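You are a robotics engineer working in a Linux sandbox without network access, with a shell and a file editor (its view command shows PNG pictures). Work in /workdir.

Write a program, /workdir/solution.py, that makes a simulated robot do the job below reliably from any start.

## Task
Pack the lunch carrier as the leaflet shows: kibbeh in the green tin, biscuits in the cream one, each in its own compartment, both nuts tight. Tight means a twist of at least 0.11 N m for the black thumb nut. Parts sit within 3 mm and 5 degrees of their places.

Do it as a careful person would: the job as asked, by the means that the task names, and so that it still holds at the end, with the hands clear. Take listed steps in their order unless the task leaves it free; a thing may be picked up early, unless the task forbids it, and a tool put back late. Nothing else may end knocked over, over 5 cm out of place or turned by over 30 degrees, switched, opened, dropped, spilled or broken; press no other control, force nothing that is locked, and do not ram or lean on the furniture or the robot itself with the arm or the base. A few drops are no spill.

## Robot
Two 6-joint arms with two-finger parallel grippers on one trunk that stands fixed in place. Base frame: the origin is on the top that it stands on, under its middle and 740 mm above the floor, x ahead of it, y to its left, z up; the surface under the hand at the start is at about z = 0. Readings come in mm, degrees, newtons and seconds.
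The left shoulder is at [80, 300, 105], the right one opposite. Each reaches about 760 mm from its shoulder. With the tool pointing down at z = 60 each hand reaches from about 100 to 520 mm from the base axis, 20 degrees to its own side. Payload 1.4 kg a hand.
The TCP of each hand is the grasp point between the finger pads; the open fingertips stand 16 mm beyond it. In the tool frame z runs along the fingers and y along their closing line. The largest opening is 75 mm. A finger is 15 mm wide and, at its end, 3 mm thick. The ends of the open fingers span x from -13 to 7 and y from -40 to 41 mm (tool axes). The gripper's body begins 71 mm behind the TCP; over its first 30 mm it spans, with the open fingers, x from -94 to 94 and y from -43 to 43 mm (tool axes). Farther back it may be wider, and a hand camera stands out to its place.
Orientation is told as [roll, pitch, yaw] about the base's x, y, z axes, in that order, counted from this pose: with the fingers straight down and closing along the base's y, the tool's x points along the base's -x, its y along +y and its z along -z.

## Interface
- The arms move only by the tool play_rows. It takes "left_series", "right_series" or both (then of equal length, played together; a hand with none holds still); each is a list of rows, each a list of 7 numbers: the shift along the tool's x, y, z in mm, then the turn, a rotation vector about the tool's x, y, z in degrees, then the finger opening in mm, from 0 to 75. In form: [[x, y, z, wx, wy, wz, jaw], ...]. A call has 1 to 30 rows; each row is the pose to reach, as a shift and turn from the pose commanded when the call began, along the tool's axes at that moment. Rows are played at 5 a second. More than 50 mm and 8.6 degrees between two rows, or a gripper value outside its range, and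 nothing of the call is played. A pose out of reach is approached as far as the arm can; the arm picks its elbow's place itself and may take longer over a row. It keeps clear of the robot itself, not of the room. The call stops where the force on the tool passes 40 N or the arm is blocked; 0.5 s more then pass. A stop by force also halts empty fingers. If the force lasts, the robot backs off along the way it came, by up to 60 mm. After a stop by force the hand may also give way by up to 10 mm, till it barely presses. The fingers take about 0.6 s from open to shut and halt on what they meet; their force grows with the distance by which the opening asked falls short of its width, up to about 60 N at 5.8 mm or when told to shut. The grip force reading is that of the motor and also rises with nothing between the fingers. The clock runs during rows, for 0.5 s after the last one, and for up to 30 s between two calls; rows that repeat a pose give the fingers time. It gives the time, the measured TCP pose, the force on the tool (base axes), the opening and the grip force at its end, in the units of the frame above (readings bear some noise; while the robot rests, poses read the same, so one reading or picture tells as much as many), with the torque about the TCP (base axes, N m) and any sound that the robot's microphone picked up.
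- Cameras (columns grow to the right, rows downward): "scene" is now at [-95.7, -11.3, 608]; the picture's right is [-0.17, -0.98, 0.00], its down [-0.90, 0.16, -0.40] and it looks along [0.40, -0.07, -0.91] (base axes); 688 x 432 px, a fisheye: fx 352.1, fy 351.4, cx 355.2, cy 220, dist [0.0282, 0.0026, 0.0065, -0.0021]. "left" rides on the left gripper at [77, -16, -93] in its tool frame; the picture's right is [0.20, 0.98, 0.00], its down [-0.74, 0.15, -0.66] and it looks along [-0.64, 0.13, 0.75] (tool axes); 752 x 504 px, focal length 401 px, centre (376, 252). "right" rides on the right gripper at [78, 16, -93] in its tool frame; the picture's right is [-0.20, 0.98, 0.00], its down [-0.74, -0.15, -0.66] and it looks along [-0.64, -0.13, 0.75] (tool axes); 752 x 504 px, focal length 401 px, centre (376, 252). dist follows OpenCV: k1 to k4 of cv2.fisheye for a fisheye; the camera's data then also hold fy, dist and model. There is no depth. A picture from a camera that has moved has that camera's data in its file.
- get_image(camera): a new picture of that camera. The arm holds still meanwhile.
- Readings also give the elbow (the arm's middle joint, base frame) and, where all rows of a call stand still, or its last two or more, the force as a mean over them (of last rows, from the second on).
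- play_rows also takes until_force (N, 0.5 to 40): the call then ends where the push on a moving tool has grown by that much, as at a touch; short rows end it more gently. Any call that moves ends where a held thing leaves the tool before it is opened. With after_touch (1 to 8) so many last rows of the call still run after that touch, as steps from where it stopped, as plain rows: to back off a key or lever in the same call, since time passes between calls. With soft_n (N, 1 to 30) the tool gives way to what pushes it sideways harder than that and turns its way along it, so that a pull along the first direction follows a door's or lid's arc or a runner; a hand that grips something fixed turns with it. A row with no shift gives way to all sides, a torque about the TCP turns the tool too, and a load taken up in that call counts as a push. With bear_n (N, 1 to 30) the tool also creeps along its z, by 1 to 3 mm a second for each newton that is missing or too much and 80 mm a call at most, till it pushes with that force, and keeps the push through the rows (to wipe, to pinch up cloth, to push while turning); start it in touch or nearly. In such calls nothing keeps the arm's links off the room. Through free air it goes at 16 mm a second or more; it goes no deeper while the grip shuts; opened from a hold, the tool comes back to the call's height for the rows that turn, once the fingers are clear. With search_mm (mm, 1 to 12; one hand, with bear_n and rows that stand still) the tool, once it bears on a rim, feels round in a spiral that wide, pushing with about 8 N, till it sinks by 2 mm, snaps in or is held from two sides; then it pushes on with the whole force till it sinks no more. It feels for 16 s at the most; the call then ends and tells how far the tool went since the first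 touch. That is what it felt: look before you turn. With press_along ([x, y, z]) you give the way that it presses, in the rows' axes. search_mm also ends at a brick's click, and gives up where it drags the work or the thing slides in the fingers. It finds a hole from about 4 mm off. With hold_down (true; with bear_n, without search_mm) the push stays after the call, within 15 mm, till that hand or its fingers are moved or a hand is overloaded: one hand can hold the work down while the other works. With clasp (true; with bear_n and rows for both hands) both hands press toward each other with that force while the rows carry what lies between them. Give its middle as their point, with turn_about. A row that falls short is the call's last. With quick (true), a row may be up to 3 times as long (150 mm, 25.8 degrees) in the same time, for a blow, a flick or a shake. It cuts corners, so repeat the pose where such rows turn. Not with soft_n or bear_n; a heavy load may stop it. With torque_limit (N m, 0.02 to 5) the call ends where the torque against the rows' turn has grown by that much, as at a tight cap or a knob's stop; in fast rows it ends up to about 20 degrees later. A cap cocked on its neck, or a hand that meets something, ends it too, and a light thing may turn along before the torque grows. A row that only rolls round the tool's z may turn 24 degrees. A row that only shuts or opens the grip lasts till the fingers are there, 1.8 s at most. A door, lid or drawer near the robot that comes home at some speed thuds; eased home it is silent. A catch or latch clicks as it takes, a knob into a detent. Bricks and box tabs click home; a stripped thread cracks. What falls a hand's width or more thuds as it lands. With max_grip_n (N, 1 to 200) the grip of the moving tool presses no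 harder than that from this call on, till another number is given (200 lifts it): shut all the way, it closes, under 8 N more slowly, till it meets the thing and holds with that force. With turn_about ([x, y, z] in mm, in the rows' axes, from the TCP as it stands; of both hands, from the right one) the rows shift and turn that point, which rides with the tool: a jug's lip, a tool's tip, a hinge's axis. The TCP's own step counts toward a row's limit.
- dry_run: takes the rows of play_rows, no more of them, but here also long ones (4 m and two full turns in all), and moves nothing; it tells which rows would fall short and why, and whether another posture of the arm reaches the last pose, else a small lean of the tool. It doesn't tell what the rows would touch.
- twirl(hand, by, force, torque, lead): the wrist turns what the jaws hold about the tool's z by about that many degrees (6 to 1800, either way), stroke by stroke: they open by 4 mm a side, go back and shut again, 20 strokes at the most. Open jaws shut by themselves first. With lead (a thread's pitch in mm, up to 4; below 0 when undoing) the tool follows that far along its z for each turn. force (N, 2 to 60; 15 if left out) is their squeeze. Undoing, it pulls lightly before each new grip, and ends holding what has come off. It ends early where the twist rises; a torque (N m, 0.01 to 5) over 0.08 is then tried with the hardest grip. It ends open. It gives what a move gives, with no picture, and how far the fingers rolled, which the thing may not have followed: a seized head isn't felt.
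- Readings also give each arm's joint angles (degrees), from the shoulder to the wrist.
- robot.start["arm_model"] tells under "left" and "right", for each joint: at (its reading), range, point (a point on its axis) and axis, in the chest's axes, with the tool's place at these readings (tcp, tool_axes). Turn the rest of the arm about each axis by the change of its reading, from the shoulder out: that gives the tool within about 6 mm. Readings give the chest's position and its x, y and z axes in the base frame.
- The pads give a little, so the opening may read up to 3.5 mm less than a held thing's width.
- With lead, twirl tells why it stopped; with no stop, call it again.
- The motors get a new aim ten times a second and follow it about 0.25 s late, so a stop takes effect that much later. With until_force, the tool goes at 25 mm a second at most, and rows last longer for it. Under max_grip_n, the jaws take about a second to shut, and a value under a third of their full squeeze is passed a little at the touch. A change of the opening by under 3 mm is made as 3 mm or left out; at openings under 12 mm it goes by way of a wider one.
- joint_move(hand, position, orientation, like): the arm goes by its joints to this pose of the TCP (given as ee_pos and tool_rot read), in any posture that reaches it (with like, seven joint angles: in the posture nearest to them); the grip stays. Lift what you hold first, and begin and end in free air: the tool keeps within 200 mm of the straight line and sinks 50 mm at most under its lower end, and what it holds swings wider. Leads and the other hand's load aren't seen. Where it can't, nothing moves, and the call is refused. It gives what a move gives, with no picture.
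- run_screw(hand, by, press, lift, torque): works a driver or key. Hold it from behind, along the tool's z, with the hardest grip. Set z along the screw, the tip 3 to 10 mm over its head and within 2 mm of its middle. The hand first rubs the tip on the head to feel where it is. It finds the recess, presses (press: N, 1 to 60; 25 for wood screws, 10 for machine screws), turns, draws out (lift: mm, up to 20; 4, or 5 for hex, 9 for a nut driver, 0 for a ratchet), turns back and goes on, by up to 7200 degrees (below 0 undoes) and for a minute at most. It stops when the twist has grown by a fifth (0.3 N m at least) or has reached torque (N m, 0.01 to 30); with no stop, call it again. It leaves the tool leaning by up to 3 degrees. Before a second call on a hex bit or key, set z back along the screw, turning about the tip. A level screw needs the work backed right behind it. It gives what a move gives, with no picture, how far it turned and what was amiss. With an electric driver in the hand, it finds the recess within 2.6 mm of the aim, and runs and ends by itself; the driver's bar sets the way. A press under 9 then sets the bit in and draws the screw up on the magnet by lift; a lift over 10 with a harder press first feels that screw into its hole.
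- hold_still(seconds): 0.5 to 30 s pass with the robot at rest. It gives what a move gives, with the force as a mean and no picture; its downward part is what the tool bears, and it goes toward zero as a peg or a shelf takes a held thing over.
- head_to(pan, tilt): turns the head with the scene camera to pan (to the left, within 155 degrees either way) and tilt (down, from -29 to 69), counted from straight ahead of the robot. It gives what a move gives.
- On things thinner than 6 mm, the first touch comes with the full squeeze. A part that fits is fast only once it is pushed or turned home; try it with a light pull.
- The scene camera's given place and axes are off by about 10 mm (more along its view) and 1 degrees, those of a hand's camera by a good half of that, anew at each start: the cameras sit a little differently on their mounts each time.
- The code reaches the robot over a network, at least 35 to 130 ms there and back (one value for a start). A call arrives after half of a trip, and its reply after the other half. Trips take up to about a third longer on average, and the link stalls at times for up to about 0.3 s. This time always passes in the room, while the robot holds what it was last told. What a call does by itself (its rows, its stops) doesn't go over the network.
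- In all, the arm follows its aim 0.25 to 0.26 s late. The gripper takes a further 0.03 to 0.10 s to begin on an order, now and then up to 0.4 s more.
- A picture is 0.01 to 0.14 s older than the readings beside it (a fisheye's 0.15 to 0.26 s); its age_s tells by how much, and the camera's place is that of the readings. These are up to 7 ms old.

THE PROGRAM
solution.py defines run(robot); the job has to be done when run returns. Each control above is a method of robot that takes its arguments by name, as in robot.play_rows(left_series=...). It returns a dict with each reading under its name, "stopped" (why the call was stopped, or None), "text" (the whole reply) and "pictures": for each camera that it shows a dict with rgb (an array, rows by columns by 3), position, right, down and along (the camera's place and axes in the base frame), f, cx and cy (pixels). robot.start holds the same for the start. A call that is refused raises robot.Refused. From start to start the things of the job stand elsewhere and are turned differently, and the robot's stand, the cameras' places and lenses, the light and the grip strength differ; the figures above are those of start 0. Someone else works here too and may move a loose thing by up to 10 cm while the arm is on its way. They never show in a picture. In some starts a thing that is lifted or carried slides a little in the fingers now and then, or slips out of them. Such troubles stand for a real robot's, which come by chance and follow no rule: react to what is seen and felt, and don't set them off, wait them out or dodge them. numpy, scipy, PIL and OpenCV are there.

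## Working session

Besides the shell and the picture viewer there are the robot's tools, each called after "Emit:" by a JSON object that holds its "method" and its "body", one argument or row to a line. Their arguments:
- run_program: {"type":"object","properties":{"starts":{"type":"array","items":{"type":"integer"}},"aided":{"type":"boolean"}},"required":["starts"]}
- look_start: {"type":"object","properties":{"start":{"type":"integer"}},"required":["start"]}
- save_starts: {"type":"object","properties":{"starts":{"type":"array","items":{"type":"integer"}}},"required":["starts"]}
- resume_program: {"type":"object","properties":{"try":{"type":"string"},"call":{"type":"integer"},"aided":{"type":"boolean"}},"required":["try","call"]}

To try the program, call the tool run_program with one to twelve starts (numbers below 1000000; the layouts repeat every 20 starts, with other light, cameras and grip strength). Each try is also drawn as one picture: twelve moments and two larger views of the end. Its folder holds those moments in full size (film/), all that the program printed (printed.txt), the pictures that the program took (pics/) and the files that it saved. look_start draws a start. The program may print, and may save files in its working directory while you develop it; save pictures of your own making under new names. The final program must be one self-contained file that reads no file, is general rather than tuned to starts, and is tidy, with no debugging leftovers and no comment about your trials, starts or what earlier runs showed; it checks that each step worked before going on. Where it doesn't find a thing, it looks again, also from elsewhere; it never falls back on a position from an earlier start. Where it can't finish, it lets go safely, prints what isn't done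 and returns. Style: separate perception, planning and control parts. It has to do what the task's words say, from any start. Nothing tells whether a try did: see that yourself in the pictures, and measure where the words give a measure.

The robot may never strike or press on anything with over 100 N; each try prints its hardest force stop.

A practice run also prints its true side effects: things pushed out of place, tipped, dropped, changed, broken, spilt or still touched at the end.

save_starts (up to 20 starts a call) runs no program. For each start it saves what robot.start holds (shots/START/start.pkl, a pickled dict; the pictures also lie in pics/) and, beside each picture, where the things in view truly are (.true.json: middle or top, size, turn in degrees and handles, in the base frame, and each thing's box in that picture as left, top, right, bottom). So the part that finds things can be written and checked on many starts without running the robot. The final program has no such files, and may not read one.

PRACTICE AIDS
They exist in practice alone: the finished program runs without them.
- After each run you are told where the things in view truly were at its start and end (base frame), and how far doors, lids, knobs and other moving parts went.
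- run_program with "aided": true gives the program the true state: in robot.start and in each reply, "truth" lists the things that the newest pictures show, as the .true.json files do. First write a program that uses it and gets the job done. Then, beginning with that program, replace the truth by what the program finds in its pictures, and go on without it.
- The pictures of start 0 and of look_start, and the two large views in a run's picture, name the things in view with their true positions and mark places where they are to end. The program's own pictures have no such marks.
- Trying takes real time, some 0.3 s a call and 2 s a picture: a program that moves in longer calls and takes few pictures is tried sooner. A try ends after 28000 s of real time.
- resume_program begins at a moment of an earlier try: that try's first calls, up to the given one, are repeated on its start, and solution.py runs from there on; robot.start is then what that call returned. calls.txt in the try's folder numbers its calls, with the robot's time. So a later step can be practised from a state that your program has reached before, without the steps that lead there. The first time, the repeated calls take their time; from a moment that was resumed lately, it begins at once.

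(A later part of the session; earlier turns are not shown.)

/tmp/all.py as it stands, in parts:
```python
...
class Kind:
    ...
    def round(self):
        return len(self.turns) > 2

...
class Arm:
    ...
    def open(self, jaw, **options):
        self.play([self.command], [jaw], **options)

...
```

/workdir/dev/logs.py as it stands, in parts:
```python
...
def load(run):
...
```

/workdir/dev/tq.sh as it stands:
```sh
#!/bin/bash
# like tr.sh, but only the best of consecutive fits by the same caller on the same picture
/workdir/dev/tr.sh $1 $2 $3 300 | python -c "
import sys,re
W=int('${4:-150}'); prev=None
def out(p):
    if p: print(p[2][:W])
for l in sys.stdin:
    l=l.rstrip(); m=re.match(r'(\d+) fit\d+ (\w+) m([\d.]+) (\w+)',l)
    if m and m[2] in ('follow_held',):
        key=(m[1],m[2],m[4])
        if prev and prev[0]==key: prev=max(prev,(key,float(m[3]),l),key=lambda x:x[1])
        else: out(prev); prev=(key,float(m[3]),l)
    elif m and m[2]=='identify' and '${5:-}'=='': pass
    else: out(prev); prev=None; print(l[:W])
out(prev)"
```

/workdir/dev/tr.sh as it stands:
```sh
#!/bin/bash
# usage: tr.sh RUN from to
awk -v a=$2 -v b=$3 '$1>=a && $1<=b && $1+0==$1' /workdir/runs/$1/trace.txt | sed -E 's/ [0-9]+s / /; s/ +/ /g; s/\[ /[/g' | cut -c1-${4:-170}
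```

```bash
cd /workdir && ls runs | sed 's/_.*//' | uniq | tr '\n' ' '; echo; cat exp/g1.py exp/g2.py | cut -c1-220; python - <<'EOF'
import pickle,glob
for d in sorted(glob.glob('/workdir/runs/01[0-6]_*')):
    try: L=pickle.load(open(d+'/log.pkl','rb'))
    except Exception: continue
    seq=[]
    for i,l in enumerate(L):
        if l['call']!='play_rows' or 'out' not in l: continue
        s='left' if 'left_series' in l['kw'] else 'right'; rows=l['kw'][s+'_series']; o=l['out']; j=rows[-1][6]
        if max(map(abs,rows[-1][:6]))<1e-6 and (20<j<39.6 or 'max_grip_n' in l['kw']):
            f=o[s+'_finger_force']
            if j>37: continue
            seq.append(f"{j:.1f}"+(f"(m{l['kw']['max_grip_n']})" if 'max_grip_n' in l['kw'] else '')+f">{o[s+'_finger_gap']}"+(f"/{f}" if f>.5 else '')+('!' if o.get('stopped') else ''))
        else:
            if len(seq)>1: print(d[-11:],i,s[0],' '.join(seq)[:420])
            seq=[]
EOF
```

```text
002 003 004 005 006 007 008 009 010 011 012 013 014 015 016 017 018 019 020 021 022 023 026 027 028 029 030 031 032 033 034 035 036 

def experiment(R):
    job = Job(R); job.lookout.begin(); crew, scene, packer = job.crew, job.scene, job.packer
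    import json
    FR = dict(A=(216,31),B=(326,207),C=(293,190),D=(302,115),E=(311,-58),F=(286,66))
    c = scene.carrier.frame.middle[:2]; proto = min(FR, key=lambda k: length(np.array(FR[k])-c))
    def rd(arm): return f"{arm.gap}/{arm.squeeze}"
    def close(arm, jaw, **kw):
        try: arm.play([arm.command], [jaw], **kw)
        except Halt as h: return rd(arm)+'!'
        return rd(arm)
    for kind in (KIBBEH, BISCUIT):
        todo = list(scene.loose_ones(kind))
        while todo:
            try:
                pick = packer.choose(todo); thing = pick.thing; todo.remove(thing); arm = crew.arms[pick.side]
                crew.reach(arm, way_to(thing, pick.grasp)[0], 46)
                if not scene.update(arm.look(), thing): continue
                pick = packer.choose([thing])
                if pick.side != arm.side: todo.append(thing); continue
                crew.reach(arm, way_to(thing, pick.grasp)[1]); scene.follow(arm.look(), thing, 4*STEP_DOUBT)
                _, hov, grip = way_to(thing, pick.grasp); arm.descend(grip); out = []
                for rep in range(3):
                    if proto == 'A': out.append(close(arm, 31.5))
                    if proto == 'B': close(arm, 36); out.append(close(arm, 31))
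                    if proto == 'C': out.append(close(arm, 29, max_grip_n=4))
                    if proto == 'D': out.append(close(arm, 0, max_grip_n=4))
                    if proto == 'E': close(arm, 37); out.append(close(arm, 30.5, max_grip_n=3))
                    if proto == 'F': close(arm, 37); out.append(close(arm, 0, max_grip_n=5))
                    arm.note(R.hold_still(seconds=1.5)); out.append('~'+rd(arm))
                    if rep == 2:
                        arm.move(hov); out.append('up '+rd(arm)); arm.look(); arm.move(shift(z=6)@grip); arm.descend(shift(z=1)@grip)
                    close(arm, 46)
                arm.move(hov); pic = arm.look(); scene.follow(pic, thing)
                print(proto, kind.name[0], arm.side[0], thing.middle[:2].round(), ' '.join(out))
            except Trouble as t:
                print('trouble', str(t)[:60], ' '.join(out)); arm.open(46); arm.rise(30)
    crew.park()

def experiment(R):
    job = Job(R); job.lookout.begin(); crew, scene, packer = job.crew, job.scene, job.packer
    FR = {3:(216,31),3.5:(326,207),4:(293,190),4.5:(302,115),5:(311,-58),6:(286,66)}
    c = scene.carrier.frame.middle[:2]; g = min(FR, key=lambda k: length(np.array(FR[k])-c)); rng = np.random.default_rng(1)
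    def close(arm, jaw, **kw):
        try: arm.play([arm.command], [jaw], **kw)
        except Halt as h: return True
    for kind, name in ((BISCUIT, 'biscuit'), (KIBBEH, 'kibbeh')):
        truth = [x for x in R.start['truth']['things' ] if name in x['name']] if isinstance(R.start['truth'], dict) else [x for x in R.start['truth'] if name in x['name']]
        for x in truth:
            if not any(length(t.middle-x['centre']) < 20 for t in scene.loose_ones(kind)):
                t = resting(kind, x['centre'], 0, 0, x['foot_top_z'][0]); t.doubt = doubt_of([3,3,3,2,2,2]); scene.loose.append(t)
        todo = [t for t in scene.loose_ones(kind) if any(length(t.middle-x['centre']) < 20 for x in truth)]
        while todo:
            out = []
            try:
                pick = packer.choose(todo); thing = pick.thing; todo.remove(thing); arm = crew.arms[pick.side]
                crew.reach(arm, way_to(thing, pick.grasp)[1], 46); pic = arm.look(); fit(pic, [thing], doubt_of([3,3,3,1,1,1])); level(thing)
                _, hov, grip = way_to(thing, pick.grasp); arm.descend(grip); base = arm.command
                for rep in range(14 if kind is BISCUIT else 9):
                    bad = close(arm, 0, max_grip_n=g); out.append((arm.gap, arm.squeeze))
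                    if bad or arm.gap < 28: print('BROKE', rep, out[-3:]); break
                    if rep == 0:
                        arm.move(hov); arm.move(shift(z=6)@grip); arm.descend(shift(z=1)@grip); out.append((arm.gap, arm.squeeze))
                    close(arm, rng.uniform(42, 48)); arm.play([base @ shift(y=(-1)**rep*1.5)])
                close(arm, 46); arm.move(hov); o = np.array(out); trace(g, name, out)
                print(g, name[0], arm.side[0], len(o), 'gap', o[0,0], o[:,0].min(), o[-1,0], 'F', o[0,1], np.percentile(o[:,1], [0,50,100]))
            except Trouble as t:
                print('trouble', str(t)[:60], out[-2:]); arm.open(46); arm.rise(30)
    crew.park()
/012_start0 9 r 35.5>35.0 32.0>32.1/6.1
/012_start0 36 r 0.0(m1.5)>32.1/5.7 0.0(m2)>32.3/2.1
/013_start0 18 r 34.5>35.0 34.0>34.0 33.5>34.0 33.0>33.0 32.5>32.3/2.6 32.0>31.8/13.7 31.5>31.6!
/013_start0 39 r 34.5>34.7 34.0>33.7 33.5>33.7 33.0>32.8 32.5>32.8 32.0>31.6 31.5>31.6 31.0>30.7
/013_start0 62 r 34.5>34.7/0.6 34.0>33.7 33.5>33.7 33.0>32.8 32.5>32.8 32.0>32.1/2.4 31.5>31.9/4.6 31.0>31.8/5.3 30.5>31.6/7.8
/013_start0 79 r 34.5>34.6 34.0>33.7/0.7 33.5>33.7 33.0>33.3/3.1 32.5>33.0/3.7 32.0>30.9!
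/013_start0 106 r 34.5>34.9 34.0>33.9 33.5>33.9 33.0>32.9 32.5>32.9 32.0>32.2/2.1 31.5>31.6/3.4 31.0>31.4/4.8 30.5>31.4/5.8 30.0>30.7/10.5 29.5>30.2/12.4
/013_start0 125 r 34.5>34.3 34.0>34.3 33.5>33.5 33.0>33.5/0.8 32.5>32.8/1.9 32.0>32.2/3.3 31.5>31.9/3.6
/013_start0 148 r 34.5>34.9 34.0>33.9 33.5>33.9 33.0>32.9 32.5>32.9 32.0>32.1/1.4 31.5>31.5/1.9 31.0>30.5/7.6 30.5>30.4/8.5!
/014_start0 11 r 35.0(m200)>35.0 34.5(m200)>35.0 34.0(m200)>34.0 33.5(m200)>33.5/2.1
/014_start0 25 r 34.7(m3)>35.4 34.2(m3)>32.6/0.6 33.7(m3)>34.6 33.2(m3)>32.8 32.7(m3)>32.2/3.2
/014_start0 43 r 34.8(m200)>34.2 34.3(m200)>34.2 33.8(m200)>34.2 33.3(m200)>33.2 32.8(m200)>33.2 32.3(m200)>32.3/0.9 31.8(m200)>31.9/3.3
/014_start0 53 r 34.7(m3)>34.9 34.2(m3)>34.9 33.7(m3)>32.8/4.8
/014_start0 69 r 34.6(m200)>33.7 34.1(m200)>33.7 33.6(m200)>33.7 33.1(m200)>32.8 32.6(m200)>32.8 32.1(m200)>32.2/2.4
/014_start0 83 r 35.0(m3)>35.1 34.5(m3)>34.2 34.0(m3)>34.2 33.5(m3)>34.2 33.0(m3)>32.1/4.3
/014_start0 95 r 34.6(m200)>35.0 34.1(m200)>34.0 33.6(m200)>34.0 33.1(m200)>33.3/2.4
/014_start0 107 r 34.6(m3)>34.3 34.1(m3)>34.3 33.6(m3)>34.3 33.1(m3)>32.9/9.3
/014_start0 121 r 35.0(m200)>33.9/0.6 34.5(m200)>34.9 34.0(m200)>33.9 33.5(m200)>33.9 33.0(m200)>33.3/2.3
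/014_start0 133 r 34.5(m3)>34.3 34.0(m3)>34.3 33.5(m3)>34.3 33.0(m3)>32.2/5.3
/014_start0 143 r 34.6(m200)>34.2 34.1(m200)>34.2 33.6(m200)>33.5/1.6
/014_start0 157 r 34.9(m3)>34.4 34.4(m3)>32.8 33.9(m3)>32.9 33.4(m3)>32.9 32.9(m3)>32.3/3.0
```

```bash
cd /workdir && cat > dev/gripstats.py <<'EOF'
import pickle,glob,sys,collections,numpy as np
R=collections.defaultdict(collections.Counter); C=collections.defaultdict(collections.Counter)
for d in sorted(sum([glob.glob(f'/workdir/runs/{r}*') for r in sys.argv[1:]],[])):
    L=pickle.load(open(d+'/log.pkl','rb')); prev=None
    for i,l in enumerate(L):
        if l['call']!='play_rows' or 'out' not in l: prev=None; continue
        s='left' if 'left_series' in l['kw'] else 'right'; rows=l['kw'][s+'_series']; o=l['out']; j=rows[0][6]; g=o[s+'_finger_gap']; f=o[s+'_finger_force']
        still=len(rows)==1 and max(map(abs,rows[0][:6]))<1e-6
        if still and prev and 30.4<j<35.6:
            n=prev-j; frac=round(n%1,1)%1
            if j>33.95 and f<.7: R[frac][round(prev-g)-int(n+1e-6)]+=1
            off=round(round(n)-n,1)+0.0
            if o.get('stopped') or f>7 or g<28: C[off]['H']+=1
            elif f>2.4: C[off]['firm']+=1
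            elif f>.55: C[off]['light']+=1
        prev=g if still and 38<j<39.6 else None
for k in sorted(R): print('frac',k,dict(R[k]))
for k in sorted(C): print('asked-aim',k,dict(C[k]))
EOF
python dev/gripstats.py 033 034 035 036; dev/tq.sh 036_start26 790 1180 140 | grep -E "TRIAL|RESULT|SEARCH|rub|insert|accept|TROUBLE|seat"
```

```text
frac 0.0 {0: 194}
frac 0.1 {0: 17}
frac 0.2 {0: 19}
frac 0.3 {0: 2}
frac 0.4 {0: 19, 1: 2}
frac 0.5 {0: 5, 1: 5}
frac 0.6 {1: 12, 0: 3}
frac 0.7 {1: 18}
frac 0.8 {1: 2}
frac 0.9 {1: 21}
asked-aim -0.5 {'light': 1, 'firm': 1}
asked-aim -0.4 {'light': 3, 'H': 1}
asked-aim -0.3 {'light': 1, 'H': 2}
asked-aim -0.2 {'light': 2}
asked-aim -0.1 {'light': 6}
asked-aim 0.0 {'firm': 52, 'light': 93, 'H': 37}
asked-aim 0.1 {'light': 15, 'firm': 13}
asked-aim 0.2 {'light': 1, 'firm': 2}
asked-aim 0.3 {'light': 18, 'firm': 6}
asked-aim 0.4 {'firm': 11, 'light': 11}
asked-aim 0.5 {'H': 1, 'light': 3, 'firm': 1}
804 insert True [0.5 1.1 17.2]
808 accept True [-0.1 1.4 -0.3 -0.1 0.1 0.1]
832 seat [0. 0. 92.] heading1
843 TRIAL handle rub [-0.4 2.7 0. ] 0.7
855 rub True err[0. -1.3 1. 0. 0. -0.1]
857 RESULT handle True left7.1 True local [-1.4 0.2 105.4] swing [0.4 0.6] frame [-0.1 0.6 0.1] true [132.0]
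866 TRIAL handle builtin [-2.3 -1.3 0. ] -0.7
873 SEARCH time_s: 1207.9 | left_ee_pos: [290.4, 186.1, 149.1] | left_tool_rot: [1.0, -23.5, -85.7] | left_force: [0.2, -0.3, 2.4] | left_me
875 RESULT handle False left7.4 True local [5. -2.7 101.8] swing [9.8 6.6] frame [-0.3 0.3 -0. ] true [121.0]
878 TROUBLE seat Trouble('the handle has slid in the fingers')
880 seat [0. 0. 92.] heading4
886 TROUBLE seat Trouble('the handle has slid in the fingers')
888 seat [0. 0. 92.] heading4
898 TROUBLE seat Trouble('the handle has slid in the fingers')
901 seat [0. 0. 92.] heading-176
905 TROUBLE seat Trouble('the handle has slid in the fingers')
908 seat [0. 0. 92.] heading3
944 rub False err[-3. 3.4 9. 0.7 0.6 0.5]
944 insert False [1.9 -4.6 28.1]
947 TROUBLE seat Trouble('the handle has slid in the fingers')
986 seat [0. 0. 92.] heading179
1020 insert True [1.3 0.5 13.2]
1024 accept True [-0.1 -0.5 1.6 -0.6 -0.6 0.4]
1045 seat [78. 0. 103.9] heading54
1052 TRIAL nut rub [-2. 1.8 0. ] -0.0
1065 rub False err[0.9 -0.5 6.2 -0.3 -0.4 -0.2]
1067 RESULT nut True left6.2 False local [-0.6 -1.1 110.6] swing [0.3 0.7] frame [-0.3 0.5 0.2] true [122.0]
1080 TRIAL nut builtin [0.1 2.7 0. ] -0.0
1089 SEARCH time_s: 1565.7 | left_ee_pos: [301.6, 110.0, 135.9] | left_tool_rot: [-2.5, -19.3, -30.5] | left_force: [-3.1, -1.4, 8.0] | left
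1091 RESULT nut False left6.2 False local [-2.2 -0.4 111.1] swing [0.3 0.2] frame [-0.1 2.8 0.1] true [121.0]
1117 insert True [0.4 0.8 -0.7]
1121 accept True [0.2 0.2 -0.8 0.3 0.1 -0.1]
1140 seat [-78. 0. 103.9] heading60
1149 TRIAL nut rub [1.2 -2.4 0. ] -0.0
1161 rub False err[0.5 -0.2 7.7 0. -0.7 0.1]
1163 RESULT nut True left7.1 False local [2.6 2.1 111.7] swing [0.3 0.5] frame [-0.4 -0.4 0. ] true [122.0, 113.0]
1171 TRIAL nut builtin [0.5 2.6 0. ] -0.0
1179 SEARCH time_s: 1678.1 | left_ee_pos: [285.3, 272.7, 135.5] | left_tool_rot: [1.4, -19.7, -26.2] | left_force: [-0.1, -0.4, 8.6] | left_
```

```bash
cd /workdir; ls; wc -l src/*.py
```

```text
dev
exp
mk.sh
mkexp.sh
pics
runs
shots
solution.py
src
start0
   191 src/a_geometry.py
   299 src/b_models.py
   232 src/c_vision.py
   427 src/d_survey.py
   160 src/e_calibration.py
   386 src/f_planning.py
   199 src/g_control.py
   542 src/h_job.py
  2436 total
```

```bash
cd /workdir; cat src/g_control.py
```

```text
# ======================================================================================
# Control
# ======================================================================================

class Trouble(Exception):
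    """A step did not go as planned."""


class Halt(Trouble):
    """The robot ended a move early."""


class Arm:
    """Moves one arm. Poses are true ones, unless they are called readings or commands."""

    ROW = np.array([30.0, 6.5])
    ROWS_PER_CALL = 26

    def __init__(self, robot, side):
        self.robot, self.side = robot, side
        self.calibration = Calibration(side)
        self.kinematics = self.calibration.kinematics
        self.note(robot.start)
        self.command = self.reading
        self.calibration.home = self.joints
        self.jaw = 75.0
        self.hold = None

    def note(self, reply):
        roll, pitch, yaw = reply[f"{self.side}_tool_rot"]
        self.reading = pose_of(about_z(yaw) @ about_y(pitch) @ about_x(roll) @ TOOL_DOWN, reply[f"{self.side}_ee_pos"])
        self.gap = float(reply[f"{self.side}_finger_gap"])
        self.squeeze = float(reply[f"{self.side}_finger_force"])
        self.moment = float(reply[f"{self.side}_moment"][2])

    @property
    def joints(self):
        return self.kinematics.solve(self.reading)

    @property
    def pose(self):
        return self.calibration.true_pose(self.reading)

    def reading_for(self, pose):
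        joints = self.calibration.joints_for(pose)
        if joints is None:
            raise Trouble(f"the {self.side} arm does not reach that far")
        return self.kinematics.forward(joints)

    def play(self, commands, jaws=None, **options):
        """Plays commanded poses, each with an opening, and raises Halt if the robot ends them early."""
        rows = list(zip(commands, jaws or itertools.repeat(self.jaw)))
        for first in range(0, len(rows), self.ROWS_PER_CALL):
            batch = rows[first:first + self.ROWS_PER_CALL]
            series = [[*untwist(inverse(self.command) @ command).tolist(), float(jaw)] for command, jaw in batch]
            try:
                reply = self.robot.play_rows(**{f"{self.side}_series": series}, **options)
            except self.robot.Refused as refusal:
                raise Halt(str(refusal)) from refusal
            self.note(reply)
            self.command, self.jaw = batch[-1]
            reason = reply["stopped"] or next((f"{key}: {reply[key]}" for key in reply if "out of reach" in key), None)
            if reason or apart(self.command, self.reading, 15, 5):
                self.command = self.reading
            if reason:
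                raise Halt(reason)

    def travel(self, postures, jaw=None):
        """Goes through postures, easing off and in."""
        postures = [self.kinematics.solve(self.command), *postures]
        joints = np.concatenate([np.linspace(first, second, 20) for first, second in zip(postures, postures[1:])])
        poses = [self.kinematics.forward(posture) for posture in joints]
        effort = np.cumsum([0] + [np.max(gap_between(*pair) / self.ROW) + 1e-6 for pair in zip(poses, poses[1:])])
        count = int(effort[-1]) + 3
        strides = np.minimum(np.minimum(np.arange(count), np.arange(count)[::-1]) + 1, 3)
        marks = np.cumsum(strides) / strides.sum() * effort[-1]
        rows = np.stack([np.interp(marks, effort, column) for column in joints.T], 1)
        self.play([self.kinematics.forward(row) for row in rows], [jaw] * count if jaw else None)

    def move(self, pose, step=10.0):
        """Goes a short way in a straight line, allowing for the present lag."""
        end = nudged(self.command, nudge_between(self.reading, self.reading_for(pose)))
        count = int(np.max(np.array(gap_between(self.command, end)) / (step, 4))) + 1
        self.play([blend(self.command, end, (index + 1) / count) for index in range(count)])

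    def rise(self, height):
        self.move(shift(z=height) @ self.pose)

    def descend(self, goal, step=3.0):
        """Goes down the vertical through a pose, steering by the readings; tells how far above it that ended."""
        height = self.pose[2, 3] - goal[2, 3]
        marks = [self.reading_for(shift(z=above) @ goal) for above in np.linspace(height, 0, int(abs(height) / step) + 2)]
        for here, ahead in zip(marks, marks[1:]):
            error = nudge_between(self.reading, here)
            if -error[2] > 2.4 + 0.04 * (marks[0][2, 3] - here[2, 3]):
                break
            self.play([nudged(self.command, error * [0.7, 0.7, 0, 0.7, 0.7, 0.7] + nudge_between(here, ahead))])
        return self.pose[2, 3] - goal[2, 3]

    def rub(self, goal):
        """Slides what is held round on what has caught it, in widening circles, till it sinks to a pose; or False."""
        for radius in (1.5, 2.5, 3.5, 4.5):
            caught = self.pose[2, 3] - goal[2, 3]
            middle = self.reading_for(shift(z=caught - 2.5) @ goal)
            circle = [nudged(middle, np.array([radius * np.cos(angle), radius * np.sin(angle), 0, 0, 0, np.sin(2.5 * angle)]))
                      for angle in np.radians(np.arange(0, 721, 40))]
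            self.play(circle + [middle])
            if self.pose[2, 3] - goal[2, 3] < caught - 1.2 and self.descend(goal, 2.0) < 2.6:
                return True
        return False

    @property
    def lag(self):
        """How far the command lies beyond the reading."""
        return nudge_between(self.reading, self.command)

    def sweep(self, poses, lag, **options):
        """Goes through poses, allowing for a lag that changes from the present one to this."""
        shares = np.minimum(np.arange(1, len(poses) + 1) / 4, 1)
        self.play([nudged(self.reading_for(pose), self.lag + share * (lag - self.lag)) for pose, share in zip(poses, shares)],
                  **options)

    def open(self, jaw, **options):
        self.play([self.command], [jaw], **options)

    def grip(self, handling):
        """Shuts the fingers; False if they miss.

        On brittle things they shut a little more at each try till they just press, always by whole millimetres
        and from well open, as the gripper would make a lesser change with a jerk.
        """
        if handling.brittle:
            jaw = handling.gaps[1] - 0.5
            while jaw > handling.gaps[0] + 0.5:
                self.open(handling.release, max_grip_n=handling.force)
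                jaw = self.gap - int(self.gap - jaw + 1.2)
                self.open(jaw)
                if self.squeeze > 1.4:
                    return True
            return False
        self.open(0, max_grip_n=handling.force)
        return self.feels(handling)

    def feels(self, handling):
        """Whether the fingers read as they do on such a thing."""
        return handling.gaps[0] <= self.gap <= handling.gaps[1]

    def shot(self):
        self.note(self.robot.hold_still(seconds=0.5))
        return Shot(self.robot.get_image(camera=self.side)["pictures"][self.side], self.reading, self.gap)

    def look(self):
        return self.calibration.picture(self.shot())


class Crew:
    """Both arms: one works, along clear routes, while the other is parked."""

    def __init__(self, robot, scene):
        self.arms = {side: Arm(robot, side) for side in SIDES}
        self.scene = scene
        self.planner = Planner(scene, {side: arm.calibration for side, arm in self.arms.items()})

    @property
    def joints(self):
        return {side: arm.joints for side, arm in self.arms.items()}

    @contextlib.contextmanager
    def attempt(self, arm, pose=None):
        """Tells the planner if a step toward this pose fails, or else where, so that it tries another way next."""
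        try:
            yield
        except Trouble:
            self.planner.setbacks[arm.side].append(arm.pose if pose is None else pose)
            raise

    def lead(self, arm, joints, jaw=None):
        load = None if arm.hold is None else (self.scene.held.shape, arm.hold)
        route = self.planner.room(arm.side).route(arm.joints, joints, round(max(jaw or 0, arm.gap)), load)
        if route is None:
            raise Trouble(f"the {arm.side} arm has no clear way")
        arm.travel(route[1:], jaw)

    def park(self, *sides):
        for side in sides or SIDES:
            if np.abs(self.arms[side].joints - PARKED).max() > 3:
                self.lead(self.arms[side], PARKED)

    def go(self, arm, joints, jaw=None):
        self.park(*[side for side in SIDES if side != arm.side])
        self.lead(arm, joints, jaw)

    def reach(self, arm, pose, jaw=None):
        joints = arm.calibration.joints_for(pose)
        if arm.kinematics.margin(joints) < -1:
            raise Trouble(f"the {arm.side} arm does not reach that far")
        self.go(arm, joints, jaw)
```

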